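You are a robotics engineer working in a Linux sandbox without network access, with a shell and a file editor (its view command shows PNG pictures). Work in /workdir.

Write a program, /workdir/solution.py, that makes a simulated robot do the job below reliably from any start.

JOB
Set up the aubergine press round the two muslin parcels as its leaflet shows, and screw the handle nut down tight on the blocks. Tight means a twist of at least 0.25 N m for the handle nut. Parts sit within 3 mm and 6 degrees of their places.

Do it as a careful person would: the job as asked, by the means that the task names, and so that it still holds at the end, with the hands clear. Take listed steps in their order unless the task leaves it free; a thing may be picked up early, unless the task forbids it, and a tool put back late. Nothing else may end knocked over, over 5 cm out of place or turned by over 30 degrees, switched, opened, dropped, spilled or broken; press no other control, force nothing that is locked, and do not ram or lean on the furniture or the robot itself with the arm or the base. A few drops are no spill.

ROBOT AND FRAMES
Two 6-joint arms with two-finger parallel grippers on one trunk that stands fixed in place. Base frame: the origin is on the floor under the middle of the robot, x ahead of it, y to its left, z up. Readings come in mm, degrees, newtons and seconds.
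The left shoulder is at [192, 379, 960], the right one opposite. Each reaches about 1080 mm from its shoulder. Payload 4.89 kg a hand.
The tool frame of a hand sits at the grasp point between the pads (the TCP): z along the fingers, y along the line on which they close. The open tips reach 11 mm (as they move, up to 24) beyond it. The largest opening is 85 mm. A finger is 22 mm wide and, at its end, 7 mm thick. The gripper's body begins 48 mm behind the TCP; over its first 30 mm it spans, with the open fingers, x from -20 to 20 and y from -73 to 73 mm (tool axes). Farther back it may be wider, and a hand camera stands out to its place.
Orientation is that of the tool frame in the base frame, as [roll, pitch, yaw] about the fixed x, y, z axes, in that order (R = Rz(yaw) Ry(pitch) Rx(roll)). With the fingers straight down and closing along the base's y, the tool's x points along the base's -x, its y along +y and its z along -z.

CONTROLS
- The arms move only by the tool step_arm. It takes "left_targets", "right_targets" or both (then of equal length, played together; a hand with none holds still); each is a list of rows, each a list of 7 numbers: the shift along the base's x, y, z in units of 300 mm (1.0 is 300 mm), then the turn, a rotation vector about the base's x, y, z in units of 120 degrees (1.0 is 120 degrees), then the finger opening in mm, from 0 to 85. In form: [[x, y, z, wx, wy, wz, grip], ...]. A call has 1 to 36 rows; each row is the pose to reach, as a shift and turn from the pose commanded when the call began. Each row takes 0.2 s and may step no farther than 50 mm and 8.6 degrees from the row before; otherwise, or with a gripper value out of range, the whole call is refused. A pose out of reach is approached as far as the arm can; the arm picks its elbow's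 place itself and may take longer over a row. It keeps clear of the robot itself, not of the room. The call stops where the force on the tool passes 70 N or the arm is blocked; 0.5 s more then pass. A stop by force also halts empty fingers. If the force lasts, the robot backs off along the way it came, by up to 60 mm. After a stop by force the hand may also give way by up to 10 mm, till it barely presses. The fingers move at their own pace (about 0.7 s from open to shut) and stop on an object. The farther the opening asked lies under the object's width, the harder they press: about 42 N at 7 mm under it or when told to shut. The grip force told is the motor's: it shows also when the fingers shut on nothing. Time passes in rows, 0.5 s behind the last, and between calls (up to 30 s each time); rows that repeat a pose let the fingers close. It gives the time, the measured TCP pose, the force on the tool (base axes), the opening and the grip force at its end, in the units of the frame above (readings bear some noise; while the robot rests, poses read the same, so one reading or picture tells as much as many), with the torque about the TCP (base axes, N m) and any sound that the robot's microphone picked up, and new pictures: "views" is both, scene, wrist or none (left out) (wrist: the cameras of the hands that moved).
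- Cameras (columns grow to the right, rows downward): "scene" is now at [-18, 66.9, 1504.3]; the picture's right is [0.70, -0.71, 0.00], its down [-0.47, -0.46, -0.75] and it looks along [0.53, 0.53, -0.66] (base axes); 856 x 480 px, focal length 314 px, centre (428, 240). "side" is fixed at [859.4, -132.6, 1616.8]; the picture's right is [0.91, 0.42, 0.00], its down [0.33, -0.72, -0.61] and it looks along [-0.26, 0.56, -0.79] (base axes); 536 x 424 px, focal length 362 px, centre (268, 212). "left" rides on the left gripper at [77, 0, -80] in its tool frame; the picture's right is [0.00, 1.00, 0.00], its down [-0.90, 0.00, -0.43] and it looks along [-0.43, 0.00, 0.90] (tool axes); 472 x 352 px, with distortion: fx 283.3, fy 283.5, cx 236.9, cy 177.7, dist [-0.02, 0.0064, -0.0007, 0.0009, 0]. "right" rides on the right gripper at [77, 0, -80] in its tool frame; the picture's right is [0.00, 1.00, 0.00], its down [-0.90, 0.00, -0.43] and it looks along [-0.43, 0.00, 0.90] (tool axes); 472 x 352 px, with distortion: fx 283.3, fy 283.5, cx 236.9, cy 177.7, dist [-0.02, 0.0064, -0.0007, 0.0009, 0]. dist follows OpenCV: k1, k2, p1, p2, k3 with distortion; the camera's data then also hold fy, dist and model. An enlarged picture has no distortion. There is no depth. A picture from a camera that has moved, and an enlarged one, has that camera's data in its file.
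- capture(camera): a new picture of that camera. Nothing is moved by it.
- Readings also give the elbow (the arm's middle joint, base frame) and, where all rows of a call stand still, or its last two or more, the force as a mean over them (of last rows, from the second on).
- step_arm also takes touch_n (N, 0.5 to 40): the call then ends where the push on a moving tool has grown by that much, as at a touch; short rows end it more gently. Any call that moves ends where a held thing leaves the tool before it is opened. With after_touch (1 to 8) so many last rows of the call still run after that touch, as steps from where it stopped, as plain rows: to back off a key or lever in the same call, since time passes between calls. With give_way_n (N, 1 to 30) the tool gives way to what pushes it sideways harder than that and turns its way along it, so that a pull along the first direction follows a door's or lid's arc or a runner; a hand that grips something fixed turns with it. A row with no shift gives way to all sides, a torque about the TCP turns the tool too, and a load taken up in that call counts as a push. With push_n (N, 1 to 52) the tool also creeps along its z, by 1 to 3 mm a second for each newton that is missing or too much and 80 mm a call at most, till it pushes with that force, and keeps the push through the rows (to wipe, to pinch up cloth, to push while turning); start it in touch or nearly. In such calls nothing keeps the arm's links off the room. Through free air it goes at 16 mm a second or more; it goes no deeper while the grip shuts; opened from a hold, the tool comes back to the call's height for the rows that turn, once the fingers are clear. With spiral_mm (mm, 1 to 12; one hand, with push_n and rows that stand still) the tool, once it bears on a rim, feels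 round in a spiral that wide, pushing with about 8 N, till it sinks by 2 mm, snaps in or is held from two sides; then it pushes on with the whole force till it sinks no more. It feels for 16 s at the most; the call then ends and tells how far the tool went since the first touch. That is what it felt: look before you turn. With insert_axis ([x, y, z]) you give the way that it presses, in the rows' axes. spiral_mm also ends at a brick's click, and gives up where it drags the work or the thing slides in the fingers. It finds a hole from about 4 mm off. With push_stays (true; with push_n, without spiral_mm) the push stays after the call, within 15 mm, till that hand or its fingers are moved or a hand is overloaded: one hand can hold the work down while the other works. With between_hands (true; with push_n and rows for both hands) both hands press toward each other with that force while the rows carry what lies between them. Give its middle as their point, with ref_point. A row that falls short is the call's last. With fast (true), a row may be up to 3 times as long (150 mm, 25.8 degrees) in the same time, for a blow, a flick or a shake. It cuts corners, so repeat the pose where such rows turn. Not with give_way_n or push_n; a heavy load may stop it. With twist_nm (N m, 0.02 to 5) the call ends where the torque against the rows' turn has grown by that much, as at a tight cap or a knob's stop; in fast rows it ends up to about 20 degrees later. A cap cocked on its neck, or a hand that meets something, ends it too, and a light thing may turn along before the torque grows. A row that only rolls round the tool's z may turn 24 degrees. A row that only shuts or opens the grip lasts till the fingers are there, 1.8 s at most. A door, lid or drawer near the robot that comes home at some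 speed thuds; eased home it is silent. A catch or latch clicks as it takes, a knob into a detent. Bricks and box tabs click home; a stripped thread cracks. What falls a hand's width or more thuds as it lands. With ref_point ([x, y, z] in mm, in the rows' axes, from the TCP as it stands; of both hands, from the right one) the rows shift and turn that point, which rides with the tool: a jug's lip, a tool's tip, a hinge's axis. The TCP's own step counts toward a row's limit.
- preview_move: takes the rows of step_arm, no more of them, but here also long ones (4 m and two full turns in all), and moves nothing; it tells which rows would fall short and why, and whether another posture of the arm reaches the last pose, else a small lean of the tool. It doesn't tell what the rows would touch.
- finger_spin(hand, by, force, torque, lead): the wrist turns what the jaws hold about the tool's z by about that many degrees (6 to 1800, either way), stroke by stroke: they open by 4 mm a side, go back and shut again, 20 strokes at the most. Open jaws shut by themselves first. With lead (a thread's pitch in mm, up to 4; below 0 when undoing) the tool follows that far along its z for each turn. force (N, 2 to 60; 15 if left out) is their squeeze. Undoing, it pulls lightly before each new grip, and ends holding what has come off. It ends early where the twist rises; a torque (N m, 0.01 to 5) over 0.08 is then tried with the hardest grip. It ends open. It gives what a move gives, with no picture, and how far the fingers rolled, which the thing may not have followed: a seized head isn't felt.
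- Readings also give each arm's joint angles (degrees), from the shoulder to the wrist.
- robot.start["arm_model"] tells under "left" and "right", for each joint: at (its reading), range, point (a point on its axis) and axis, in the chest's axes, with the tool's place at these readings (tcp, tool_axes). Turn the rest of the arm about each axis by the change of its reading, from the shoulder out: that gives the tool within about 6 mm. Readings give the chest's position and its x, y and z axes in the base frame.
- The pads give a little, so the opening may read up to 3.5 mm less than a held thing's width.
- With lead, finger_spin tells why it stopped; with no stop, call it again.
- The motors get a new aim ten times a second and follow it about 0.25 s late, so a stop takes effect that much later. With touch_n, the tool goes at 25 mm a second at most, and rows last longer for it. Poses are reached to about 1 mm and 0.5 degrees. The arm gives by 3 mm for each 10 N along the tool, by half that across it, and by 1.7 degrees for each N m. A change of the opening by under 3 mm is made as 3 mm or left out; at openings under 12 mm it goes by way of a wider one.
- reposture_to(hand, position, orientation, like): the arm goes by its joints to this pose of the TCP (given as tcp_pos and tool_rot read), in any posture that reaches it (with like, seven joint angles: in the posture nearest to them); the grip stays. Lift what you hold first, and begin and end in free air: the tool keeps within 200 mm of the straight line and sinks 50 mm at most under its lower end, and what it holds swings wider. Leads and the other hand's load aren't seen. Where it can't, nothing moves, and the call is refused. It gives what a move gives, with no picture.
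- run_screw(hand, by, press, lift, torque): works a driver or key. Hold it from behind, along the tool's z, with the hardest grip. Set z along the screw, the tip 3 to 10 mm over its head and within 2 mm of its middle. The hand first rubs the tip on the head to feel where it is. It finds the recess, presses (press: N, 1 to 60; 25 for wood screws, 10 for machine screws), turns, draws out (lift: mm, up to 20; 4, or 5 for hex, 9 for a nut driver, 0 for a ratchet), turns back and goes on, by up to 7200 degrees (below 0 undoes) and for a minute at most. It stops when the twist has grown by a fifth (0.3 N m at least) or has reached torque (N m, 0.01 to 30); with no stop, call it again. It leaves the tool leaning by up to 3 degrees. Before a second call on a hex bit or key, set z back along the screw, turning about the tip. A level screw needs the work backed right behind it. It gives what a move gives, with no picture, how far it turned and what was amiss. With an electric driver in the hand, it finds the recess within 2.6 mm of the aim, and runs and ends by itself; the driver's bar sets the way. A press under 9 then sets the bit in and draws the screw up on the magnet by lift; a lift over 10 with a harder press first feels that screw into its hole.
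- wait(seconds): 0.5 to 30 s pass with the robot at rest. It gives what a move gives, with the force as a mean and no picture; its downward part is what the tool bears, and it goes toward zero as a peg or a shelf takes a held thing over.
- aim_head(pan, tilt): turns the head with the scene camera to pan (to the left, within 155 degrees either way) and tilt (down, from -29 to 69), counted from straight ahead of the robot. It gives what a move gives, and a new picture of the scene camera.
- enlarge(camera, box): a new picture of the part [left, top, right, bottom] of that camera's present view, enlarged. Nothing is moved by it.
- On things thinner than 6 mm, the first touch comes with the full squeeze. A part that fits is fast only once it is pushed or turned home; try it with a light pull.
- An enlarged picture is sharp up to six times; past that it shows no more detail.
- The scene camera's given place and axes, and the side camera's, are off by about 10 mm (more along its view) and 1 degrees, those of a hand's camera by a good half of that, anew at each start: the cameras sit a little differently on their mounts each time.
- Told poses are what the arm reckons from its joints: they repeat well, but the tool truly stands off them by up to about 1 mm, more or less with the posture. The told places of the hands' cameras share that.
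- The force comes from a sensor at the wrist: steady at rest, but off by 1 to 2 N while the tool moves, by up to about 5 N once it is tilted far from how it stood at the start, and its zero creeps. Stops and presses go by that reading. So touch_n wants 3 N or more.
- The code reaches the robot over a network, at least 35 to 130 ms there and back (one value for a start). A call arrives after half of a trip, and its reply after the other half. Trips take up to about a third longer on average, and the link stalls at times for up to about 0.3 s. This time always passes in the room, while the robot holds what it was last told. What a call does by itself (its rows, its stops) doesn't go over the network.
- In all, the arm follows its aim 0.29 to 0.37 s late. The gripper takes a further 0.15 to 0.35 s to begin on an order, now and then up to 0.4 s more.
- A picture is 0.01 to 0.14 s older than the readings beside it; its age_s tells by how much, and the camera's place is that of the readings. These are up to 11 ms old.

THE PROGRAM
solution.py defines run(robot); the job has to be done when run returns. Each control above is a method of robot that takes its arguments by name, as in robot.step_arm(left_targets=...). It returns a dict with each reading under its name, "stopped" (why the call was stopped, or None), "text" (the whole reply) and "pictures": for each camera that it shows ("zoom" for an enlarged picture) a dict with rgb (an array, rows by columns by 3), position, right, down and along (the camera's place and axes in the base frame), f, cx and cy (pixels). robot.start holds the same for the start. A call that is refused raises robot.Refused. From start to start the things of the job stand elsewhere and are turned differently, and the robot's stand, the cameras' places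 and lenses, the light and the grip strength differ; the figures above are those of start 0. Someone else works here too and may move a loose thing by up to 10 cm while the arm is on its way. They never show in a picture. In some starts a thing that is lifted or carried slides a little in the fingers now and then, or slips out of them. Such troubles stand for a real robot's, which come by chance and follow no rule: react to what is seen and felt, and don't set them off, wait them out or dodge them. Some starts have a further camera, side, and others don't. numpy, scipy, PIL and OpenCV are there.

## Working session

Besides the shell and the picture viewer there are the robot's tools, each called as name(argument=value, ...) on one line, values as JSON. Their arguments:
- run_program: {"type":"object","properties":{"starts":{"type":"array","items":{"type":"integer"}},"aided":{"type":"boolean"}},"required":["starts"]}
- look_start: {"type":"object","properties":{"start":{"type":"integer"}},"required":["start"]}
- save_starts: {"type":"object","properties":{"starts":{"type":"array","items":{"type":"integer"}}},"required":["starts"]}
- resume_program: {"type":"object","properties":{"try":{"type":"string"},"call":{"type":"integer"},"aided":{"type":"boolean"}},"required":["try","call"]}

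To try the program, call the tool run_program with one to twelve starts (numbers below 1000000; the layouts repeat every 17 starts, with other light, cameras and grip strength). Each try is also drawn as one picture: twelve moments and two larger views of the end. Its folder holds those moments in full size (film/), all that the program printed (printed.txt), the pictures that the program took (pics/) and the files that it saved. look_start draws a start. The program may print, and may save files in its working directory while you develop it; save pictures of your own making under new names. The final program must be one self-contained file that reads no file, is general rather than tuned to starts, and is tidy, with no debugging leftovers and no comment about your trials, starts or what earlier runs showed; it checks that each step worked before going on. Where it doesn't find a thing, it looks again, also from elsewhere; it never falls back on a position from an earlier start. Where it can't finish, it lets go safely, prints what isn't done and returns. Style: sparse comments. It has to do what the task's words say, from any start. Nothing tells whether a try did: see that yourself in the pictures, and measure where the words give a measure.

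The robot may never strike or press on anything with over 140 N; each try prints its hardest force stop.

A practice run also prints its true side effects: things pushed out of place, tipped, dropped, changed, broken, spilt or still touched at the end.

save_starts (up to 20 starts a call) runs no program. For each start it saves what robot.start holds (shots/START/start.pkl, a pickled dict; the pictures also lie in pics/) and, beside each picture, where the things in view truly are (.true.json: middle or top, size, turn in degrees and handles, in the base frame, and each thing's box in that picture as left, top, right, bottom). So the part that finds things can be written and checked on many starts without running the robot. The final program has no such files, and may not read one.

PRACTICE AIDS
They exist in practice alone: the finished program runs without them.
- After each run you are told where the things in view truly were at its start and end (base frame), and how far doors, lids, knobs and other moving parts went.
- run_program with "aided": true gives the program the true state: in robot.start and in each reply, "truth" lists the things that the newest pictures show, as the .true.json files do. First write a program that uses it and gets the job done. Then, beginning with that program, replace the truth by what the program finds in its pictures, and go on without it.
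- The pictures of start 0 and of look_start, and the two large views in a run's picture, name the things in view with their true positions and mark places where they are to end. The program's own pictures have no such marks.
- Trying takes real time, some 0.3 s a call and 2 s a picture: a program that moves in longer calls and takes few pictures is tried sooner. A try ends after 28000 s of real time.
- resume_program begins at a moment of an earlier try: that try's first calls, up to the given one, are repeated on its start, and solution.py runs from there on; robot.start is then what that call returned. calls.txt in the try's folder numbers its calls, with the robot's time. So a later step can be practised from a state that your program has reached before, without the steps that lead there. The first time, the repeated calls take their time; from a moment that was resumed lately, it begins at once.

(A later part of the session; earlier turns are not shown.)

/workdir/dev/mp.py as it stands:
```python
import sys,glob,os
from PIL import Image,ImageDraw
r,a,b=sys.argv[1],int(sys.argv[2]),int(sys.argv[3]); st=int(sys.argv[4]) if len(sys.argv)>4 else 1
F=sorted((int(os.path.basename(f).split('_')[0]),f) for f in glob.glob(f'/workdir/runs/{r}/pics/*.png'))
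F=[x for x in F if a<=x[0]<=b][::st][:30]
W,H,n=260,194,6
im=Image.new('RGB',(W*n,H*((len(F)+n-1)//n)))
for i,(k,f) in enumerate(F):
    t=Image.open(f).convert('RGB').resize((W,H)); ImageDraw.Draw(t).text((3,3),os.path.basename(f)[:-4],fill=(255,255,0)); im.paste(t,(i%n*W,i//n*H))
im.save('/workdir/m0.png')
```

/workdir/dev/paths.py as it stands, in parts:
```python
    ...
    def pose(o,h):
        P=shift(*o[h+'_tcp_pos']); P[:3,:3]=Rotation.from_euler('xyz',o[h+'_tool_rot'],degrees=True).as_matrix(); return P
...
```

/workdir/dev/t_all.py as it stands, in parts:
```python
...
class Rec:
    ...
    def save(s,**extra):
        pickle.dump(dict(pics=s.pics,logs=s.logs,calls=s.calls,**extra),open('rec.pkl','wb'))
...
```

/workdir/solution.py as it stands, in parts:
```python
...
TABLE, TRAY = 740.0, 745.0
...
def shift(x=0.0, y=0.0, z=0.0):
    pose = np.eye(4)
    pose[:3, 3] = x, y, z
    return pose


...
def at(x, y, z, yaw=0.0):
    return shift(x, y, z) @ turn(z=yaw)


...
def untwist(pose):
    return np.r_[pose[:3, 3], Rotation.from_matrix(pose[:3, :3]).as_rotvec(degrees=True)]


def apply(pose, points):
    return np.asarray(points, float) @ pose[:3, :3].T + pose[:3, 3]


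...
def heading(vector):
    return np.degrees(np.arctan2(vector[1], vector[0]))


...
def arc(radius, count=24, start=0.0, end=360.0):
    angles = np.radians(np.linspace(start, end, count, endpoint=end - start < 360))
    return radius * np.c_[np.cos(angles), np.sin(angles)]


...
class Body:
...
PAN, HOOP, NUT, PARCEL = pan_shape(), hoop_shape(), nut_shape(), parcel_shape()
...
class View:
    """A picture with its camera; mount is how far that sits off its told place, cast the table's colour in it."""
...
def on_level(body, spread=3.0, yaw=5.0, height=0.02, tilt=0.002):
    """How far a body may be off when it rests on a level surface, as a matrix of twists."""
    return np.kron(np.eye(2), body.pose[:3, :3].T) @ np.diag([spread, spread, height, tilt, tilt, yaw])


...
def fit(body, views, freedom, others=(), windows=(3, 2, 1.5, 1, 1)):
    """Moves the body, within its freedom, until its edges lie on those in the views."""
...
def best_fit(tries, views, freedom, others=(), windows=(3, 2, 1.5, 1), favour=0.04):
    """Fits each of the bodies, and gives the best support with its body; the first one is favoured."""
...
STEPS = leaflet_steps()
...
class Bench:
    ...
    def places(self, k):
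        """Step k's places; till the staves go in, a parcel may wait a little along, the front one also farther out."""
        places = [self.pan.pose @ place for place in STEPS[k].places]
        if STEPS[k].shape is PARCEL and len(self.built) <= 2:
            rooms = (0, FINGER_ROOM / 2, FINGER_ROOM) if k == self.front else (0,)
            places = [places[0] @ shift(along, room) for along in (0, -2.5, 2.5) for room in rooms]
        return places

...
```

View /workdir/m1.png

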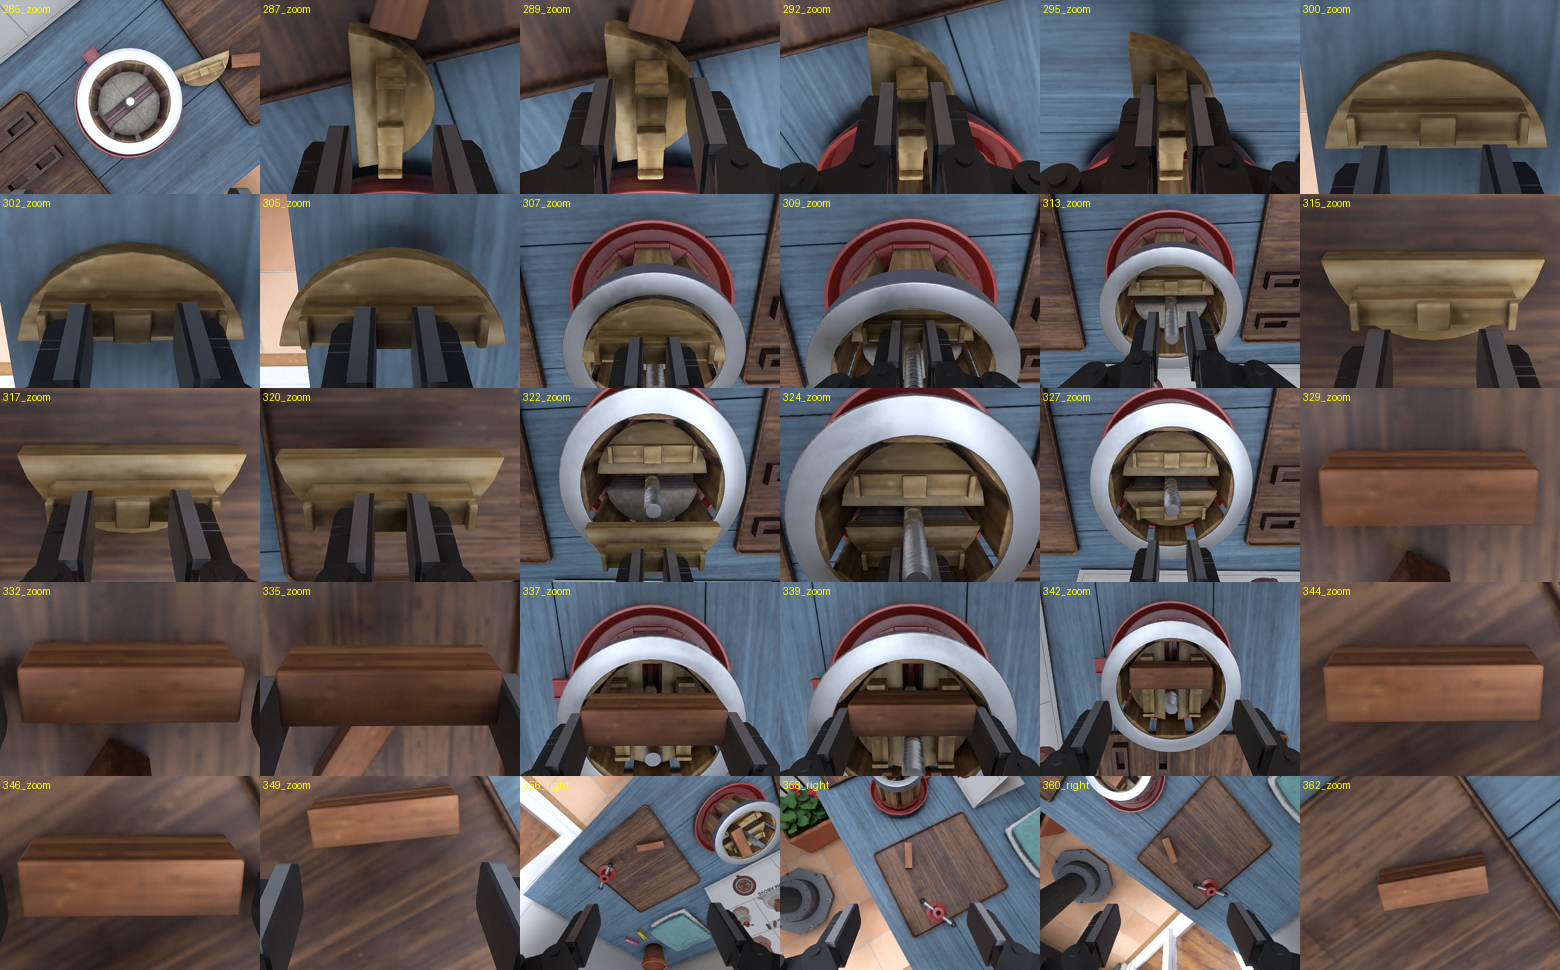

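View /workdir/m0.png

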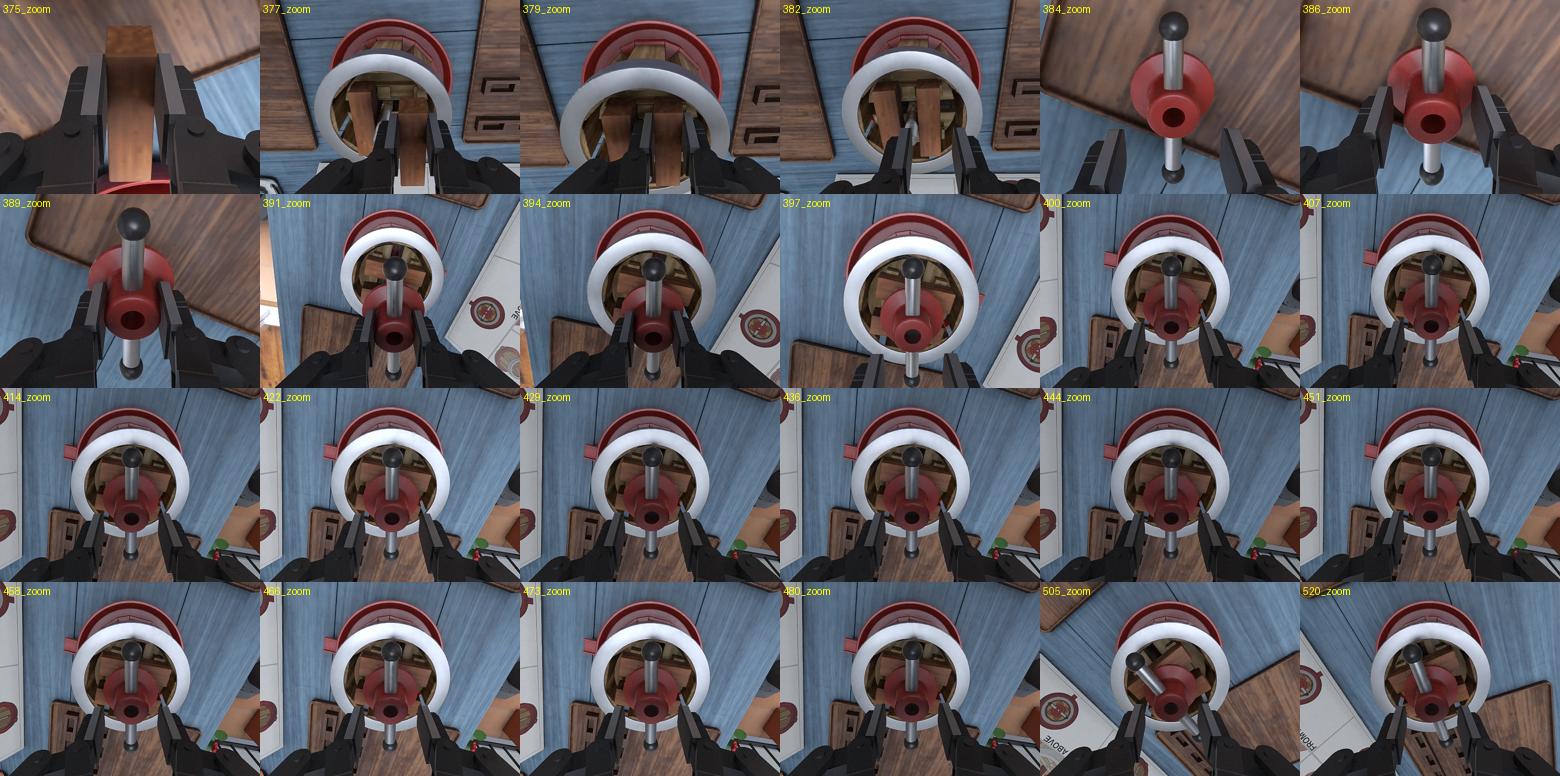

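```bash
cd /workdir; python3 - <<'E'
from PIL import Image
fs=[313,327,342,379,382,520]
im=Image.new('RGB',(1500,760))
for i,k in enumerate(fs):
    t=Image.open(f'runs/063_start95/pics/{k}_zoom.png').convert('RGB'); print(t.size)
    w,h=t.size
    im.paste(t.resize((500,380)),(i%3*500,i//3*380))
im.save('m0.png')
E
ls dev | tr '\n' ' '; sed -n 313,515p solution.py
```

```text
(472, 351)
(472, 351)
(472, 351)
(472, 351)
(472, 351)
(472, 351)
P16.pkl P16b.pkl P16c.pkl b1.py b84.pkl build.sh c16.pkl cal.pkl ch.py ck.py drops1.pkl drops2.pkl drops3.pkl drops4.pkl dv.py e1.py e18.py e2.py e20.py e21.py e3.py e4.py e5.py e6.py e7.py e8.py e9.py ed.py final.py final_045.py final_058.py final_063.py final_sol.py g1.py g2.py g3.py g4.py g5.py g6.py g7.py h1.py h2.py h3.py h4.py hook_78.py hook_c.py hook_ch.py hook_drop.py hook_leaf.py hook_n.py hook_p.py hook_s.py hook_s10.py hook_s3.py hook_top.py hp.py ih.py kn.npy kn.py kn2.py l1.py l2.py lay.py lg.sh m1.txt m2.txt mj.py mj2.py mj3.py mj4.py mj5.py mkck.py mo.py mont.py mp.py mv.py o1.py o2.py o3.py o4.py old_b_tail.py p1.py p2.py p20.py p21.py p22.py p23.py p24.py p25.py p26.py p3.py p4.py p5.py p57.py p6.py p61.py p7.py p8.py p9.py paths.pkl paths.py q.py q83.py q84.py q84b.py q84c.py rec.py res.sh rt.py rt0.pkl rt1.pkl rt2.py rt3.py rt4.py rv.py s0.txt s1.txt sg.py sim.py sl.py sol.py sol_old.py src_015 src_017 src_019 src_024 src_034 src_035 src_037 src_039 src_042 src_044 src_045 src_048 src_051 src_056 src_058 src_063 src_old t1.py t2.py t3.py t4.py t5.py t6.py t7.py t8.py t9.py t_all.py t_rev.py ta.py tc.py tf.py tp.py trays.pkl trim.py ts.py tt.py u1.py u2.py u3.py u5.py v0.py w1.py w10.py w2.py w3.py w4.py w5.py w6.py w7.py w8.py w9.py x0.py x1.py x2.py x3.py x4.py x5.py y1.py y2.py y2b.py y3.py y4.py y5.py y6.py y7.py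 z1.py z2.py z3.py z4.py z5.py z6.py z7.py z7b.py # ---------------------------------------------------------------- pictures

CAMERA = shift(77, 0, -80) @ turn(y=-25.5) @ turn(z=90)
HAND_PICTURE, HAND_FOCAL = np.array([472, 352]), 283.0


def camera_pose(picture):
    axes = np.array([picture["right"], picture["down"], picture["along"]]).T
    pose = shift(*picture["position"])
    pose[:3, :3] = Rotation.from_matrix(axes).as_matrix()
    return pose


def sample(image, pixels):
    flat = pixels.reshape(-1, pixels.shape[-2], 2).astype(np.float32)
    values = cv2.remap(image, flat, None, cv2.INTER_LINEAR, borderMode=cv2.BORDER_REPLICATE)
    return values.reshape(pixels.shape[:-1] + image.shape[2:])


class View:
    """A picture with its camera; mount is how far that sits off its told place, cast the table's colour in it."""

    def __init__(self, picture, mount=np.eye(4), opening=None, cast=(-12, 10)):
        rgb, self.cast = picture["rgb"], cast
        self.f, self.centre = picture["f"], np.array([picture["cx"], picture["cy"]]) - 0.5
        if "dist" in picture:
            ideal = np.array([[self.f, 0, self.centre[0]], [0, self.f, self.centre[1]], [0, 0, 1]])
            lens = ideal.copy()
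            lens[1, 1] = picture["fy"]
            rgb = cv2.undistort(rgb, lens, np.array(picture["dist"], float), None, ideal)
        self.rgb = cv2.GaussianBlur(rgb.astype(np.float32), (0, 0), 0.7)
        self.tone = 100 * np.sqrt(self.rgb / 255)
        self.size = np.array(rgb.shape[1::-1])
        self.told = camera_pose(picture)
        self.pose = self.told @ mount
        self.tool = self.told @ inv(CAMERA)
        self.screens = [] if opening is None else [Body(gripper(round(opening)).fingers, self.tool)]

    def project(self, points):
        local = apply(inv(self.pose), points)
        depth = np.maximum(local[..., 2], 1.0)
        return local[..., :2] / depth[..., None] * self.f + self.centre, depth

    def frames(self, points):
        pixels, _ = self.project(points)
        return ((pixels > 4) & (pixels < self.size - 5)).all(-1)

    @cached_property
    def lines(self):
        """The direction of the picture's edges, as complex numbers of twice their angle."""
        square = ((cv2.Sobel(self.tone, -1, 0, 1) - 1j * cv2.Sobel(self.tone, -1, 1, 0)) ** 2).sum(-1) / 64
        return square / (abs(square) + 6)

    def chroma(self, points):
        rgb = sample(self.rgb, self.project(points)[0]) + 1
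        return 100 * np.log(rgb[..., ::2] / rgb[..., 1:2])

    def matches(self, points, tint):
        """From 0 to 1: how well the colours at the points agree with a tint."""
        spread = 8 + 0.004 * (tint[0] - 25) ** 2, 8
        return np.exp(-(((self.chroma(points) - self.cast - tint) / spread) ** 2).sum(-1) / 4) * self.frames(points)

    def shows(self, points, bodies=()):
        seen = self.frames(points)
        eye = self.pose[:3, 3]
        for body in [*bodies, *self.screens]:
            rays = points - eye
            off = norm(np.cross(rays, body.middle - eye), axis=1) / norm(rays, axis=1)
            close = seen & (off < body.shape.radius)
            if close.any():
                local = inv(body.pose)
                seen[close] = ~body.shape.hides(apply(local, points[close]), apply(local, eye))
        return seen


def facing(edges, eye):
    """Which edge samples make a line for this eye, and the directions across them."""
    sight = eye - edges[:, :3]
    a, b = (edges[:, 6:9] * sight).sum(1) > 0, (edges[:, 9:12] * sight).sum(1) > 0
    across = np.cross(sight, edges[:, 3:6])
    return np.where(edges[:, 12] > 0, a != b, a | b) & (norm(across, axis=1) > 0.2 * norm(sight, axis=1)), across


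def find_edges(view, body, others, window):
    """Looks across each visible edge of the body for the picture's edge.

    Gives the offsets in mm, their derivatives by the body's twist, and the contrasts.
    """
    edges = moved_edges(body.pose, body.shape.edges)
    keep, across = facing(edges, view.pose[:3, 3])
    keep[keep] = view.shows(edges[keep, :3], [body, *others])
    if not keep.any():
        return np.zeros(0), np.zeros((0, 6)), np.zeros(0)
    points, across = edges[keep, :3], across[keep] / norm(across[keep], axis=1)[:, None]
    pixels, depth = view.project(points)
    along = view.project(points + edges[keep, 3:6])[0] - pixels
    along /= norm(along, axis=1)[:, None]
    normal = along[:, ::-1] * (-1, 1)
    scale = ((view.project(points + across)[0] - pixels) * normal).sum(1)
    reach = max(1.5, window * view.f / np.median(depth))
    steps = np.arange(-np.ceil(reach) - 1, np.ceil(reach) + 1.1, 0.5)
    comb = pixels[:, None] + steps[None, :, None] * normal[:, None]
    profile = sum(sample(view.tone, comb + k * along[:, None]) for k in (-2, 0, 2)) / 3
    slope = norm(profile[:, 2:] - profile[:, :-2], axis=2)
    left, middle, right = slope[:, :-2], slope[:, 1:-1], slope[:, 2:]
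    merit = ((middle > left) & (middle >= right)) * np.sqrt(middle) * np.exp(-(steps[2:-2] / reach) ** 2)
    best = np.arange(len(points)), merit.argmax(1)
    fine = (left - right)[best] / np.minimum((left - 2 * middle + right)[best], -1e-6)
    offsets = (steps[2:-2][best[1]] + 0.25 * np.clip(fine, -1, 1)) / scale
    local = across @ body.pose[:3, :3]
    jacobian = np.c_[local, np.radians(np.cross(body.shape.edges[keep, :3], local))]
    return offsets, jacobian, middle[best] * (merit[best] > 0)


def normal_equations(view, body, others, window):
    offsets, jacobian, contrast = find_edges(view, body, others, window)
    weights = np.clip(contrast / 4, 0, 1) ** 2 / (1 + (2.5 * offsets / window) ** 2) ** 2
    return jacobian.T * weights @ jacobian, jacobian.T * weights @ offsets


def on_level(body, spread=3.0, yaw=5.0, height=0.02, tilt=0.002):
    """How far a body may be off when it rests on a level surface, as a matrix of twists."""
    return np.kron(np.eye(2), body.pose[:3, :3].T) @ np.diag([spread, spread, height, tilt, tilt, yaw])


def anyhow(body, spread=3.0, angle=5.0):
    """How far a body may be off when it lies at any slant, as a matrix of twists about its middle."""
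    freedom = np.diag([spread] * 3 + [angle] * 3)
    freedom[:3, 3:] = np.radians(angle) * np.cross(body.shape.middle, np.eye(3)).T
    return freedom


def in_fingers(body, tool, slide=3.0, swing=3.0):
    """How far a body may be off between a tool's pads, as a matrix of twists."""
    local = inv(body.pose) @ tool
    x, y, z = local[:3, :3].T
    pivot = local[:3, 3] + 15 * z
    slides = [np.r_[axis * size, 0, 0, 0] for axis, size in ((x, slide), (y, 1.0), (z, slide))]
    turns = [np.r_[np.radians(np.cross(pivot, axis)), axis] * size for axis, size in ((x, 0.2), (y, swing), (z, 0.5))]
    return np.array(slides + turns).T


def play(view, body):
    """How far a distant view may have a body off the place where other views have it."""
    return np.clip((norm(body.middle - view.pose[:3, 3]) - 260) / 80, 0, 2)


def fit(body, views, freedom, others=(), windows=(3, 2, 1.5, 1, 1)):
    """Moves the body, within its freedom, until its edges lie on those in the views."""
    own = np.eye(len(views)) * (len(views) > 1)
    freedoms = [np.c_[freedom, np.kron(row, np.eye(6, 3)) * 0.5 * play(view, body)] for view, row in zip(views, own)]
    start, x = body.pose, np.zeros(freedoms[0].shape[1])
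    for window in np.repeat(windows, 2):
        matrix, vector = np.eye(len(x)), -x
        for view, free in zip(views, freedoms):
            a, b = normal_equations(view, Body(body.shape, start @ twist(free @ x)), others, window)
            matrix, vector = matrix + free.T @ a @ free, vector + free.T @ b
        x = x + np.linalg.solve(matrix, vector)
    body.pose = start @ twist(freedom @ x[:freedom.shape[1]])


def support(body, views, others=()):
    """The share of the body's visible edges that the views bear out."""
    hits = total = 0
    for view in views:
        offsets, jacobian, contrast = find_edges(view, body, others, 2.5)
        slack = max(0.7, 0.7 * norm(body.middle - view.pose[:3, 3]) / view.f)
        shifts = play(view, body) * np.vstack([(0, 0), arc(0.33, 6), arc(0.67, 12), arc(1, 16)])
        errors = offsets - shifts @ view.pose[:3, :2].T @ body.pose[:3, :3] @ jacobian[:, :3].T
        hits += ((abs(errors) < slack) @ np.clip(contrast / 3, 0, 1)).max()
        total += len(offsets)
    return hits / max(total, 30)


def best_fit(tries, views, freedom, others=(), windows=(3, 2, 1.5, 1), favour=0.04):
    """Fits each of the bodies, and gives the best support with its body; the first one is favoured."""
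    for body in tries:
        fit(body, views, freedom(body), others, windows)
    merits = [support(body, views, others) for body in tries]
    best = np.argmax([merits[0] + favour, *merits[1:]])
    return merits[best], tries[best]


def slipped(body, tool, view, slides, others=()):
    """The pose of a held body that has plainly slid down or swung between the pads, or None."""
    pads, closing = shift(*apply(tool, (0, 0, 15))), tool[:3, 1]

    def moved(slide, swing):
        return shift(z=-slide) @ pads @ turn(*closing * swing) @ inv(pads) @ body.pose

    def merit(slide, swing):
        tried = Body(body.shape, moved(slide, swing))
        offsets, jacobian, contrast = find_edges(view, tried, others, 2.0)
        weights = (1 - (jacobian[:, :3] @ (closing @ tried.pose[:3, :3])) ** 2) ** 2
        hits = np.clip(contrast / 3, 0, 1) * np.exp(-(offsets / 0.9) ** 2)
        return weights @ hits / (weights.sum() + 1) - 0.008 * abs(swing)

    merits = {move: merit(*move) for move in product(slides, np.arange(-9, 10, 1.5))}
    best = max(merits, key=merits.get)
    still = max(merit(slide, swing) for slide in (-1, 0, 1) for swing in (-0.7, 0, 0.7))
    return moved(*best) if merits[best] > max(0.45, still + 0.12) else None
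```

View /workdir/m0.png

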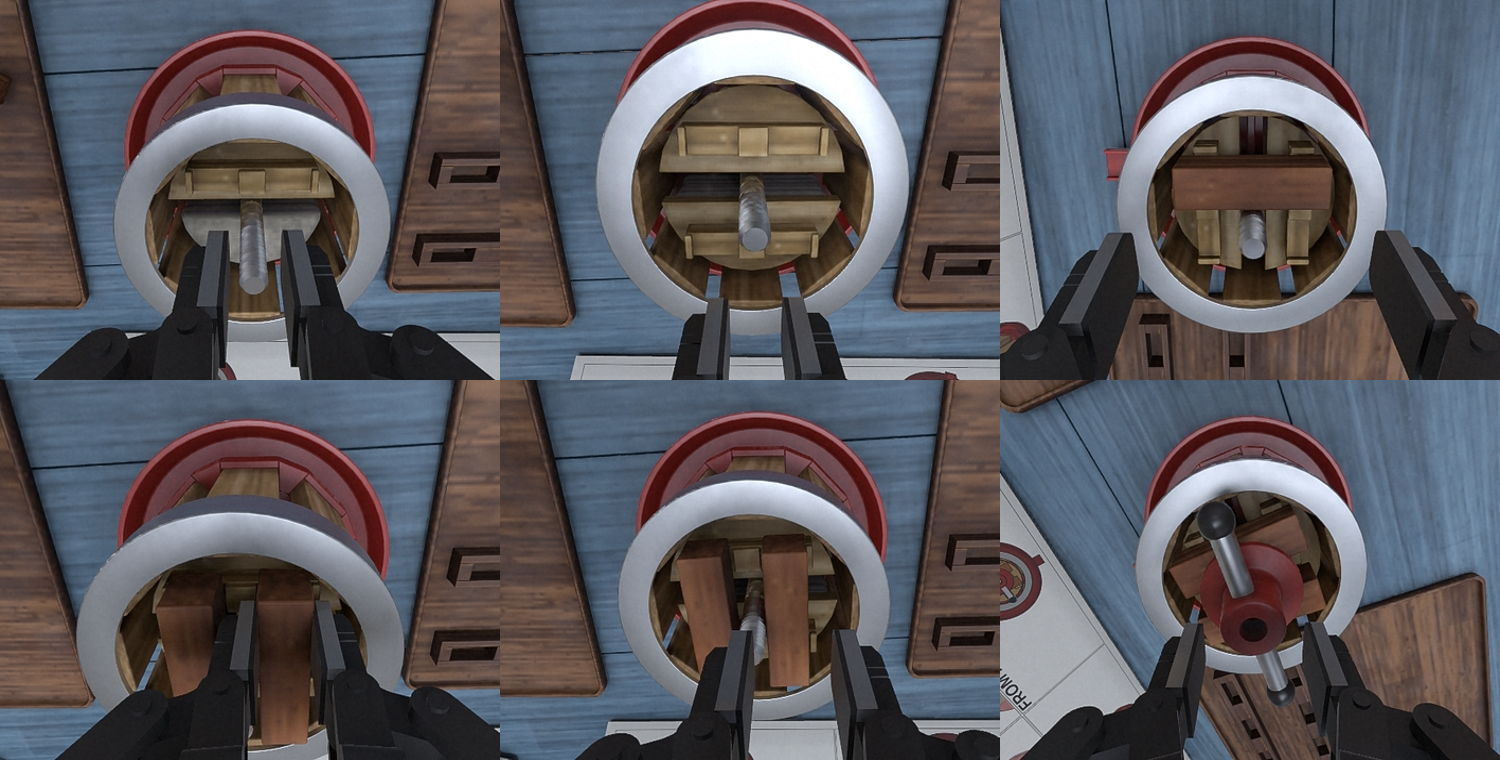

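```bash
cd /workdir/dev; cat > q95.py <<'E'
import sys,json,numpy as np
sys.path.insert(0,'/workdir')
from solution import *
from PIL import Image
run=sys.argv[1]; ax=(float(sys.argv[2]),float(sys.argv[3]),float(sys.argv[4]))
def load(k):
    j=json.load(open(f'/workdir/runs/{run}/pics/{k:03d}_zoom.json'))
    j['rgb']=np.array(Image.open(f'/workdir/runs/{run}/pics/{k:03d}_zoom.png').convert('RGB'))
    return View(j)
for k in map(int,sys.argv[5:]):
    v=load(k)
    pan=Body(PAN,at(ax[0],ax[1],TABLE,ax[2]))
    def bodies():
        return {j:Body(STEPS[j].shape,pan.pose@STEPS[j].places[0]) for j in range(2,15)}
    B=bodies()
    for _ in range(2):
        fit(pan,[v],on_level(pan,3,2,2),[B[j] for j in range(2,15)],(4,3,2,1.5,1))
        B=bodies()
    h=B[10]; fit(h,[v],on_level(h,3,0.01,0.5),[],(4,3,2,1.5,1))
    out=[f'{k} pan {np.round(pan.pose[:3,3],1)} {heading(pan.pose[:,0]):.1f} hoop {np.round((inv(pan.pose)@h.pose)[:2,3],1)}']
    for j in (11,12,13,14):
        b=B[j]; g=b.pose.copy()
        others=[B[i] for i in B if i!=j and (i<13 or k>int(__import__('os').environ.get('K%d'%i,0)))]
        tries=[Body(b.shape,shift(*o)@g) for o in [(0,0),*arc(2.5,6)]]
        s,t=best_fit(tries,[v],lambda x:on_level(x,2,2,0.3),others)
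        out.append(f'{j}:{np.round(t.middle-apply(g,b.shape.middle),1)[:2]} {untwist(inv(g)@t.pose)[5]:.1f} s{s:.2f}')
    print('  '.join(out))
E
grep -n "^Step" ../solution.py; K13=335 K14=376 python3 q95.py 063_start95 822.9 -105.8 87.5 313 327 337 339 342 377 379 382 391 394 397 400 480 505 520; sed -n 478,530p ../runs/063_start95/calls.txt | awk '{printf "%s ", $0; printf "| "}'
```

```text
1059:Step = namedtuple("Step", "shape places")
313 pan [ 825.  -104.5  733.3] 87.9 hoop [ 0.4 -0.8]  11:[0.  0.5] 0.1 s0.84  12:[-0.7  0.3] 0.8 s0.37  13:[0.5 2.2] 0.1 s0.67  14:[ 0.8 -0.7] 1.0 s0.43
327 pan [ 826.1 -104.7  737.9] 87.1 hoop [-0.   0.3]  11:[-2. -0.] 0.6 s0.80  12:[-3.7  0.7] 1.3 s0.67  13:[0.6 2.3] 0.4 s0.68  14:[-1.8 -0.5] 0.8 s0.50
337 pan [ 821.4 -104.1  737.1] 86.2 hoop [-0.4  1. ]  11:[-1.7 -1.2] 1.0 s0.52  12:[-2.7 -0.2] 1.7 s0.56  13:[1.6 3.1] 1.4 s0.50  14:[-1.4 -4.4] 0.9 s0.58
339 pan [ 820.7 -103.4  735.7] 86.3 hoop [-0.6 -0. ]  11:[-1.  -2.2] 1.0 s0.75  12:[-1.8 -0.4] 2.0 s0.70  13:[-0.9 -1.5] 1.6 s0.77  14:[ 1.4 -0.4] 0.9 s0.60
342 pan [ 821.1 -101.3  737.5] 86.4 hoop [-1.9  0.2]  11:[-1.1 -3.8] 1.2 s0.65  12:[-2.1 -2.6] 1.9 s0.62  13:[-0.6 -4. ] 1.5 s0.72  14:[-1.5  2.4] 0.5 s0.43
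377 pan [ 824.8 -104.6  732.9] 87.8 hoop [ 0.5 -1.1]  11:[0.2 0.7] -0.3 s0.83  12:[ 1.5 -0.3] -1.0 s0.37  13:[1.3 0.7] 0.7 s0.70  14:[1.1 0.6] -1.3 s0.37
379 pan [ 824.9 -104.4  733.1] 87.9 hoop [ 0.5 -1. ]  11:[0.5 0.8] -0.1 s0.69  12:[-1.7 -0.4] 0.2 s0.47  13:[1.8 0.8] 0.5 s0.54  14:[0.1 0.4] -0.5 s0.89
382 pan [ 824.8 -104.8  733.2] 87.8 hoop [ 1.  -0.6]  11:[ 0.  -2.3] 1.6 s0.82  12:[-0.1  0.5] 1.1 s0.66  13:[ 1.5 -2.2] 2.0 s0.66  14:[-0.4 -0.6] 1.3 s0.88
391 pan [ 824.3 -108.8  735.3] 89.5 hoop [ 1.2 -0.5]  11:[-0.7 -1. ] -0.3 s0.83  12:[-1.   0.1] -0.7 s0.67  13:[ 0.8 -0.7] 1.5 s0.39  14:[ 0.3 -0.2] -0.1 s0.69
394 pan [ 824.9 -108.9  734.8] 88.8 hoop [ 0.9 -0.3]  11:[-1.  -1.3] 0.0 s0.85  12:[-0.1 -0.7] -0.4 s0.63  13:[ 0.4 -2.8] -0.5 s0.53  14:[-0.6 -0.8] 0.5 s0.70
397 pan [ 824.5 -109.   734.3] 87.6 hoop [ 1.  -0.1]  11:[-1.1 -2.2] 1.0 s0.71  12:[-1.5  0.6] 0.4 s0.72  13:[ 0.6 -3. ] 0.2 s0.49  14:[-0.7 -0.9] 1.1 s0.73
400 pan [ 820.4 -103.5  733.6] 87.9 hoop [-0.3  0.6]  11:[-1.4 -2.8] 0.7 s0.64  12:[-1.  -0.6] -0.3 s0.69  13:[-0.2 -2.6] 3.0 s0.58  14:[-1.5 -0.8] -0.1 s0.54
480 pan [ 822.4 -103.5  739.9] 88.7 hoop [-0.3  0.7]  11:[-2.6 -0.8] 0.3 s0.52  12:[-4.1 -1.6] 0.3 s0.61  13:[-0.2  0.4] -0.1 s0.44  14:[-3.7 -0.9] -0.1 s0.42
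505 pan [ 823.  -103.   734.7] 87.8 hoop [0.2 0.8]  11:[-1.5 -2.9] 1.4 s0.79  12:[-2.5  0.4] 1.2 s0.56  13:[-0.4 -2.3] 2.5 s0.64  14:[-1.1 -0.6] 0.7 s0.42
520 pan [ 822.6 -102.9  735.7] 88.2 hoop [0.1 1.2]  11:[-1.9 -3.1] 0.7 s0.71  12:[-2.  -0.9] 0.7 s0.57  13:[-0.4 -2.7] 2.1 s0.56  14:[-1.  -2.1] 1.0 s0.49
```

```bash
cd /workdir; sed -n 1,112p src/e_grasps.py; sed -n 150,250p src/e_grasps.py; grep -n "def gripper" -A32 src/a_shapes.py src/d_arm.py | cut -d- -f3- ; grep -n "def clearance" -A14 src/d_arm.py;  grep -n "def grip(" -A14 src/d_arm.py
```

```text
# ---------------------------------------------------------------- parts and grasps

Grasp = namedtuple("Grasp", "pose width cost")
Plan = namedtuple("Plan", "cost arm body start grasp opening goal")
Step = namedtuple("Step", "shape places")
Entry = namedtuple("Entry", "outward hover straight drop sag")
Part = namedtuple("Part", "count sure entry grasps clamps spare_clamps rests flips")


def pinches(tips, yaw, tilt, width, cost=0.0):
    """Both ways round to have the fingertips at a point of a part, closing along its y turned by yaw."""
    pose = shift(*tips) @ turn(z=yaw) @ turn(y=tilt) @ DOWN @ shift(z=-tip_reach(width))
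    return [Grasp(pose @ turn(z=roll), width, cost + abs(tilt) / 10) for roll in (0, 180)]


def grasps_for(shape):
    """A positive tilt leans the hand toward the x that goes with the closing direction."""
    grasps = []
    for side in (-1, 1):
        if shape is STAVE:
            for tilt in (0, 10, 20, 30, 38)[side < 0:]:
                slant = side * np.radians(tilt)
                grasps += pinches((-17 * np.tan(slant), 0, 76.5 + 6 * np.sin(abs(slant))), 0, side * tilt, 12)
                grasps += pinches((-13 * np.tan(slant), 0, 84), 0, side * tilt, 12, 3)
            for height, tilt in product((72, 50), (45, 60)):
                grasps += pinches((-3 * side, 0, height), 0, side * tilt, 12, 3)
            for tilt in (0, 15)[side < 0:]:
                grasps += pinches((0, -side * tilt / 5, 76), 90, side * tilt, 32, 4)
            for height, tilt in product((76, 62, 45), (30, 40, 50, 60)):
                back = 11 * np.cos(np.radians(tilt)) - 5
                grasps += pinches((0, side * back, height), 90, side * tilt, 32, 4 + abs(height - 62) / 20)
        elif shape is PARCEL:
            for offset, tilt in ((19, 12), (18, 20), (16, 30)):
                grasps += pinches((side * offset, 25, 25), 0, side * tilt, 34.5)
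                grasps += pinches((side * (offset + 1), 25, 37), 0, side * tilt, 34.5, 3)
        elif shape is HOOP:
            for yaw in range(0, 180, 15):
                grasps += pinches(apply(turn(z=yaw), (0, side * 59, 11)), yaw, 0, 16)
            for yaw, tilt in product(range(0, 180, 30), (-40, -20, 20, 40)):
                grasps += pinches(apply(turn(z=yaw), (0, side * 59, 9 + abs(tilt) / 10)), yaw, tilt, 17, 3)
        elif shape is BOARD:
            for tilt in (0, 7, 14)[side < 0:]:
                grasps += pinches((0, 24.6, 22.5 + tilt / 10), 90, side * tilt, 12.4, tilt / 5)
            for tilt in (0, 15, 30):
                grasps += pinches((side * 17, 24.6, 13 + tilt / 6), 0, side * tilt, 12, 5)
        elif shape is BLOCK:
            for tilt in (0, 10, -10, 20, -20):
                grasps += pinches((side * 4, 0, 14), 0, tilt, 72)
            for tilt in (35, 45, 55):
                grasps += pinches((side, 0, 13), 0, side * tilt, 72)
            for tilt in (0, 12, 24, -12, 45):
                grasps += pinches((0, side * 21, 14), 90, side * tilt, 20, 2)
        elif shape is PAN:
            for yaw in range(0, 180, 20):
                grasps += pinches(apply(turn(z=yaw), (-7 * side, 0, 127)), yaw, side * 45, 12)
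        else:
            for tilt in (0, 8, 20)[side < 0:]:
                grasps += pinches((0, 0, 13 + tilt / 5), 0, side * tilt, 29.5, tilt / 4)
    return grasps


def clamps_for(shape):
    """Where a fallen part can be pinched from any side: a point, the closing direction and the width there."""
    x, y, z = np.eye(3)
    spokes = np.c_[arc(1, 12), np.zeros(12)]
    if shape is STAVE:
        return [(h * z, axis, width) for h in (-2.5, 14, 32, 50, 68, 86, 102.5) for axis, width in ((x, 32), (y, 12))]
    if shape is PARCEL:
        return [((a, 24, 26), z, 53) for a in (-20, 0, 20)] + [((a, 25.4, 16), y, 34.5) for a in (-10, 0, 10)]
    if shape is HOOP:
        return [clamp for out in spokes for clamp in
                ((65.5 * out + 5 * z, out, 3), (59 * out + 14 * z, out, 16), (64 * out + 9.5 * z, z, 19))]
    if shape is BOARD:
        return [((0, 26.6, 4.7), y, 38), ((0, 24.6, 17), x, 64), ((0, 24.6, 13), z, 26)] + [
            clamp for side in (-1, 1) for clamp in (((17 * side, 24.6, 17), y, 12), ((31 * side, 24.6, 13), z, 26))]
    if shape is BLOCK:
        return [(12 * z, y, 72)] + [((0, a, 12), *across) for a in (-24, 0, 24) for across in ((x, 20), (z, 24))]
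    if shape is PAN:
        return []
    return [(1.5 * z, out, 56) for out in spokes[:6]] + [(20 * z, y, 29.5)] + [
        ((side * a, 0, 26), (0, *out[:2]), width)
        for out in spokes[:6] for side in (-1, 1) for a, width in ((28, 10), (48, 15))]


def spare_clamps_for(shape):
    """Less firm clamps, near a part's edges, for when little of it is free."""
    _, y, z = np.eye(3)
    if shape is STAVE:
        return [((a, 0, h), y, 12) for a in (-12, 12) for h in (4, 25, 50, 75, 96)]
    if shape is PARCEL:
        return ([((a, 25, h), y, 34.5) for a in (-19, 0, 19) for h in (8, 26, 44)]
                + [((*point, 26), z, 53) for point in [*arc(36, 5, 25, 155), (-16, 13), (16, 13)]])
    if shape is BOARD:
        return ([((*point, 4.7), z, 9.5) for point in [*arc(41, 11, 20, 160), (-20, 13), (0, 13), (20, 13)]]
                + [((a, 24.6, 21), y, 12) for a in (-27, 0, 27)])
    return []


def part(shape, count, sure, entry, falls=(), flip=None):
    """What the job needs to know of a kind of part: falls turn it onto its other sides, flip onto itself."""
    centred = shift(*-shape.middle)
    rests = [raised(fall @ centred, -Body(shape, fall @ centred).heights[0]) for fall in falls]
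    flips = [] if flip is None else [inv(centred) @ flip @ centred]
    return shape, Part(count, sure, Entry(*entry), grasps_for(shape), clamps_for(shape), spare_clamps_for(shape),
                       [np.eye(4), *rests], [np.eye(4), *flips])


KIT = dict([part(PARCEL, 2, 0.42, (25, 46, 36, 0, 6), (turn(x=90), turn(x=-90))),
            part(STAVE, 8, 0.3, (12, 52, 44, 0, 9), (turn(x=90), turn(y=90)), turn(y=180)),
            part(HOOP, 1, 0.36, (0, 58, 54, 5, 3)),
    """Over 1 where a part sits too far off its place, or nearly so; the hoop can still be slid to the middle."""
    offset, angle = misfit(body, goals)
    return max(norm(offset[:2]) / (9 if body.shape is HOOP else 2.6), abs(offset[2]) / 3, angle / 5)


def strain(arm, pose, rise):
    """A cost for a pose near the arm's limits; infinite if it, or the pose above it, is out of reach."""
    low = pose[2, 2] < -0.45 and arm.posture(pose, 16.0)
    high = low and arm.posture(raised(pose, rise), 16.0)
    if not high:
        return np.inf
    return max(0, 40 - min(low.bend, high.bend)) / 8 + max(0, abs(low.roll) - 110) / 40


def strains(arms, shape, poses):
    """The cost of holding a part at each pose, by each arm, with each grasp."""
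    return np.array([[[strain(arm, pose @ grasp.pose, 60) + grasp.cost / 2 for grasp in KIT[shape].grasps]
                      for arm in arms] for pose in poses])


def twins(body):
    return [body.pose @ flip for flip in KIT[body.shape].flips]


def upright(body):
    return max(pose[2, 2] for pose in twins(body)) > 0.98


def patch(pose):
    """A name for the place of a tool's fingertips."""
    return tuple(apply(pose, (0, 0, 20)) // 25)


def penalty(shunned, pose):
    """The cost of a grasp at a place where others have failed."""
    failures = shunned[patch(pose)]
    return 1.5 * failures if failures < 3 else np.inf


def bite(body, pose, width):
    """How much of a part lies between a tool's pads."""
    points = [(x, 0, tip_reach(width) - z) for x in range(-10, 11, 2) for z in range(30)]
    return (body.distance(apply(pose, points)) < 0).sum()


def way_up(pose):
    """The steepest way out between a tool's pads, for a rise of one mm."""
    closing = pose[:3, 1]
    return (UP - closing[2] * closing) / (1 - closing[2] ** 2)


def approach(body, pose, width):
    """The pose from which a tool comes down on a part."""
    rise = 22 + body.heights[1] - apply(pose, gripper(round(width)).corners)[:, 2].min()
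    return shift(*way_up(pose) * rise) @ pose


def best_plan(arms, body, goals, obstacles, shunned):
    """The cheapest way for one arm to take a part and set it at one of the goals, or None."""
    starts, grasps, best = twins(body), KIT[body.shape].grasps, None

    @lru_cache(maxsize=None)
    def taking(start, arm, k):
        pose, width = starts[start] @ grasps[k].pose, grasps[k].width
        free = all(arm.clearance(p, obstacles, width, 1.0) > 0 for p in (pose, approach(body, pose, width)))
        for play in (16, 12, 7, 4) if free else ():
            opening = min(85, width + play)
            room = arm.clearance(pose, obstacles, opening, 6.0)
            if room > min(2, play - 3.5):
                return room + play, opening
        return -np.inf, None

    costs = strains(arms, body.shape, starts)[:, None] + strains(arms, body.shape, goals)
    for index in np.argsort(costs, axis=None):
        start, goal, arm, k = np.unravel_index(index, costs.shape)
        cost, arm, grasp = costs.flat[index], arms[arm], grasps[k]
        if cost >= (best.cost if best else np.inf):
            break
        room, opening = taking(start, arm, k)
        cost += (22 - room) / 4 + shunned[arm, id(grasp)] + penalty(shunned, starts[start] @ grasp.pose)
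        if cost < (best.cost if best else np.inf):
            room = arm.clearance(goals[goal] @ grasp.pose, obstacles, min(85, grasp.width + RELEASE - 1), 6.0)
            if room >= 0 and (best is None or cost + (6 - room) / 4 < best.cost):
                best = Plan(cost + (6 - room) / 4, arm, body, starts[start], grasp, opening, goals[goal])
    return best


def relay_plan(arms, body, stops, goals, obstacles, shunned):
    """A plan that stands a part at one of the stops so that it can go on to a goal from there, or None."""
    if not stops or not best_plan(arms, body, twins(body), obstacles, shunned):
        return None
    costs = strains(arms, body.shape, stops)
    there, onward = (strains(arms, body.shape, poses).min(0) + costs for poses in (twins(body), goals))
    costs = there.min((1, 2)) + onward.min((1, 2))
    found = []
    for k in np.argsort(costs)[:80]:
        if costs[k] >= min([cost for cost, _ in found], default=np.inf) - 1:
            break
        first = best_plan(arms, body, [stops[k]], obstacles, shunned)
        second = first and best_plan(arms, Body(body.shape, stops[k]), goals, obstacles, Counter())
        if second:
src/a_shapes.py:296:def gripper(opening):
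    half, tip = opening / 2, tip_reach(opening)
    knee = 68 + 0.06 * opening
    links = [(11, rectangle(half, half + 6.7, tip - 37.5, tip)),
             (8, rectangle(half + 6.5, half + 12.5, tip - 40, tip - 6)),
             (13.5, np.array([(1.5, -38), (13, -38), (30, -46), (33, -52), (24, -58), (1.5, -48)]) + (half, tip)),
             (15, [(half + 33, tip - 50), (half + 20, tip - 56), (38, -95), (knee, -68 - opening / 4), (knee, -100)]),
             (19.5, [(half + 2, tip - 41), (half + 14, tip - 41), (half + 14, tip - 49), (7, -77), (19, -77)])]
    pieces = [np.array([(x, side * y, z) for x in (-width, width) for y, z in corners], float)
              for side in (-1, 1) for width, corners in links]
    pieces += [box(-20, 20, -40, 40, -98, -48), prism(arc(44, 8), -200, -95),
               box(-60, -36, -20, 20, -122, -78), box(60, 104, -18, 18, -113, -70)]
    shape = Shape("gripper", pieces)
    shape.fingers = Shape("fingers", pieces[:11])
    return shape
160:    def clearance(self, pose, obstacles, opening=None, limit=30.0):
161-        """The free space round the hand, the wrist and the forearm; negative where they would hit or fall short."""
162-        posture = self.posture(pose, 12.0)
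163-        if posture is None:
164-            return -100.0
165-        hand = Body(gripper(round(self.opening if opening is None else opening)), pose)
166-        gaps = [limit, apply(pose, hand.shape.corners)[:, 2].min() + 3 - TABLE, posture.links[:, 2].min() - 70 - TABLE]
167-        for body in [*obstacles, *self.neighbour]:
168-            gaps += [hand.gap(body, limit), body.distance(posture.links).min() - 70]
169-        return min(gaps)
170-
171-    def viewpoints(self, target, distance, obstacles, aim=(0, 0)):
172-        """All free tool poses that have the target at that distance, aim degrees off the picture's middle."""
173-        poses = []
174-        for yaw, pitch in product(range(0, 360, 20), (-40, -25, -10, 5, 20, 35)):
127:    def grip(self, opening):
128-        self.play([self.pose] * 3, opening)
129-
130-    @property
131-    def held(self):
132-        return Body(self.load.shape, self.pose @ self.load.pose)
133-
134-    @property
135-    def bulk(self):
136-        """The hand and what it holds, as obstacles for the other one."""
137-        return [Body(gripper(round(self.width)), self.pose)] + ([self.held] if self.load else [])
138-
139-    @property
140-    def gripping(self):
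141-        return self.squeeze > 5 and self.width > self.opening + (2 if self.opening else 0.8)
```

```bash
cd /workdir; sed -n 415,492p src/f_job.py
```

```text
    def stops(self, shape, *without):
        """Poses in which a part can stand upright for a while."""
        places = self.open_places(shape, norm((shape.corners - shape.middle)[:, :2], axis=1).max() + 12)
        poses = [at(*place, yaw) @ shift(*-shape.middle[:2]) for place in places for yaw in range(0, 360, 30)]
        return [pose for pose in poses if min(map(Body(shape, pose).gap, self.obstacles(*without))) > 4]


# ---------------------------------------------------------------- the job

# The fingers may slip round the hub before the first aim is reached; all lie well over the 0.25 N m asked.
TWIST_AIMS = 0.46, 0.40, 0.37, 0.35, 0.33


class Job(Bench):
    def __init__(self, robot):
        super().__init__(robot)
        self.surveyed = self.tight = False
        self.doubts, self.shunned = [], Counter()
        self.pulls = self.pushes = self.nudges = 0

    def goals(self, k):
        """The poses of step k's part.

        A parcel's leave a finger's room beside the other parcel, a block's run through the boards' seats.
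        """
        shape, places = STEPS[k]
        if shape is PARCEL and 1 - k in self.built:
            room = np.clip(FINGER_ROOM - self.astray(1 - k)[1], 0, FINGER_ROOM + 1 if k == self.front else 1)
            places = [places[0] @ shift(y=room)]
        if shape is BLOCK:
            seats = [apply(inv(self.pan.pose) @ board.pose, [(x, 24.6, 0) for x in (-SEAT_OFFSET, SEAT_OFFSET)])
                     for board in self.built.values() if board.shape is BOARD]
            a, b = (pair[abs(pair[:, 0] - places[0][0, 3]).argmin()] for pair in seats)
            places = [at((a[0] + b[0]) / 2, 0, places[0][2, 3], heading(a - b) + yaw) for yaw in (-90, 90)]
        return [raised(self.pan.pose @ place, KIT[shape].entry.drop) for place in places]

    def options(self, k):
        """The parts for step k with their direct plans: fallen ones first, then those that leave the easiest ones.

        A part that takes up the place itself is the only choice.
        """
        shape, goals = STEPS[k].shape, self.goals(k)
        bodies = [body for body in self.loose if body.shape is shape]
        later = [j for j, step in enumerate(STEPS) if step.shape is shape and j != k and j not in self.built]
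        taking = [strains(self.ready, shape, twins(body)).min(0) for body in bodies]
        setting = [strains(self.ready, shape, self.goals(j)).min(0) for j in later]
        costs = np.array([[min((a + b).min(), 10) for b in setting] for a in taking]).reshape(len(bodies), len(later))
        options = []
        for i, body in enumerate(bodies):
            rest = np.delete(costs, i, 0)
            plan = best_plan(self.ready, body, goals, self.hindrances(body), self.shunned)
            cost = rest[linear_sum_assignment(rest)].sum() + (plan.cost if plan else 14)
            options.append(((upright(body), cost), body, plan))
        blocking = [option for option in options if option[1].gap(Body(shape, goals[0])) < -1]
        return [option[1:] for option in sorted(blocking or options, key=lambda option: option[0])]

    def hindrances(self, body):
        """What the hand must keep clear of with this part; the hoop is let go just above the staves."""
        return self.obstacles(body, *(b for b in self.built.values() if body.shape is HOOP and b.shape is STAVE))

    def set_part(self, k):
        """Sets step k's part, or brings one to where it can be set from."""
        shape = STEPS[k].shape
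        for body in self.loose if shape is BOARD else ():
            if body.shape is BLOCK and self.in_press(body):
                return self.take_out(body)
        if all(body.shape is not shape for body in self.loose):
            self.seek(self.pan.middle)
        options = self.options(k)
        for body, direct in options:
            plan = direct or relay_plan(self.ready, body, self.stops(shape, body), self.goals(k),
                                        self.hindrances(body), self.shunned)
            if plan is not None:
                log("plan", k, plan.body, plan.arm.name, lean(plan.grasp.pose), plan.grasp.width, plan.opening, plan.cost, "direct" if direct else "RELAY %s" % plan.goal[:2, 3])
                self.shunned[plan.arm, id(plan.grasp)] += 1
                self.take(plan)
                return self.deliver(plan, k if direct else None)
            if not upright(body) and self.rescue(body, k):
```

```bash
cd /workdir; grep -h "plan 1[34] " runs/0[3-6]*/printed.txt | awk '{w=0; for(i=1;i<=NF;i++) if($i=="left"||$i=="right"){print $(i+2), ($0 ~ /plan 13/ ? 13:14)}}' | sort | uniq -c; for f in $(grep -l "plan 14 .* 20 " runs/0[3-6]*/printed.txt); do echo "== $f"; grep -A14 "plan 14 .* 20 " $f | grep "plan 14\|placed\|other\|seat" | cut -c1-150; done | head -70; cd dev; python3 mp.py 063_start95 360 382; python3 - <<'E'
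import json,numpy as np
for k in (362,364,366,370,372,375,377,379,382):
    j=json.load(open(f'/workdir/runs/063_start95/pics/{k}_zoom.json')); print(k,np.round(j['position'],1),np.round(j['right'],2),np.round(j['along'],2))
E
```

```text
362 [ 602.5 -179.5 1145.5] [ 0.64  0.77 -0.  ] [ 0.44 -0.37 -0.82]
364 [ 683.3 -401.8 1171. ] [ 0.86 -0.5  -0.  ] [ 0.08  0.14 -0.99]
366 [ 809.5 -241.  1180.6] [ 0.64 -0.77 -0.  ] [-0.27 -0.23 -0.94]
370 [ 694.3 -382.8  893.9] [-0.87  0.5   0.  ] [ 0.21  0.37 -0.9 ]
372 [ 695.7 -382.5  862.1] [-0.87  0.49  0.  ] [ 0.21  0.38 -0.9 ]
375 [ 695.8 -382.8  921.9] [-0.87  0.49  0.01] [ 0.21  0.38 -0.9 ]
377 [725.4 -74.7 991.2] [ 0.04  1.   -0.  ] [ 0.43 -0.02 -0.9 ]
379 [724.4 -83.6 957.2] [ 0.05  1.   -0.  ] [ 0.43 -0.02 -0.9 ]
382 [ 724.3  -83.5 1015.6] [0.05 1.   0.  ] [ 0.43 -0.02 -0.9 ]
```

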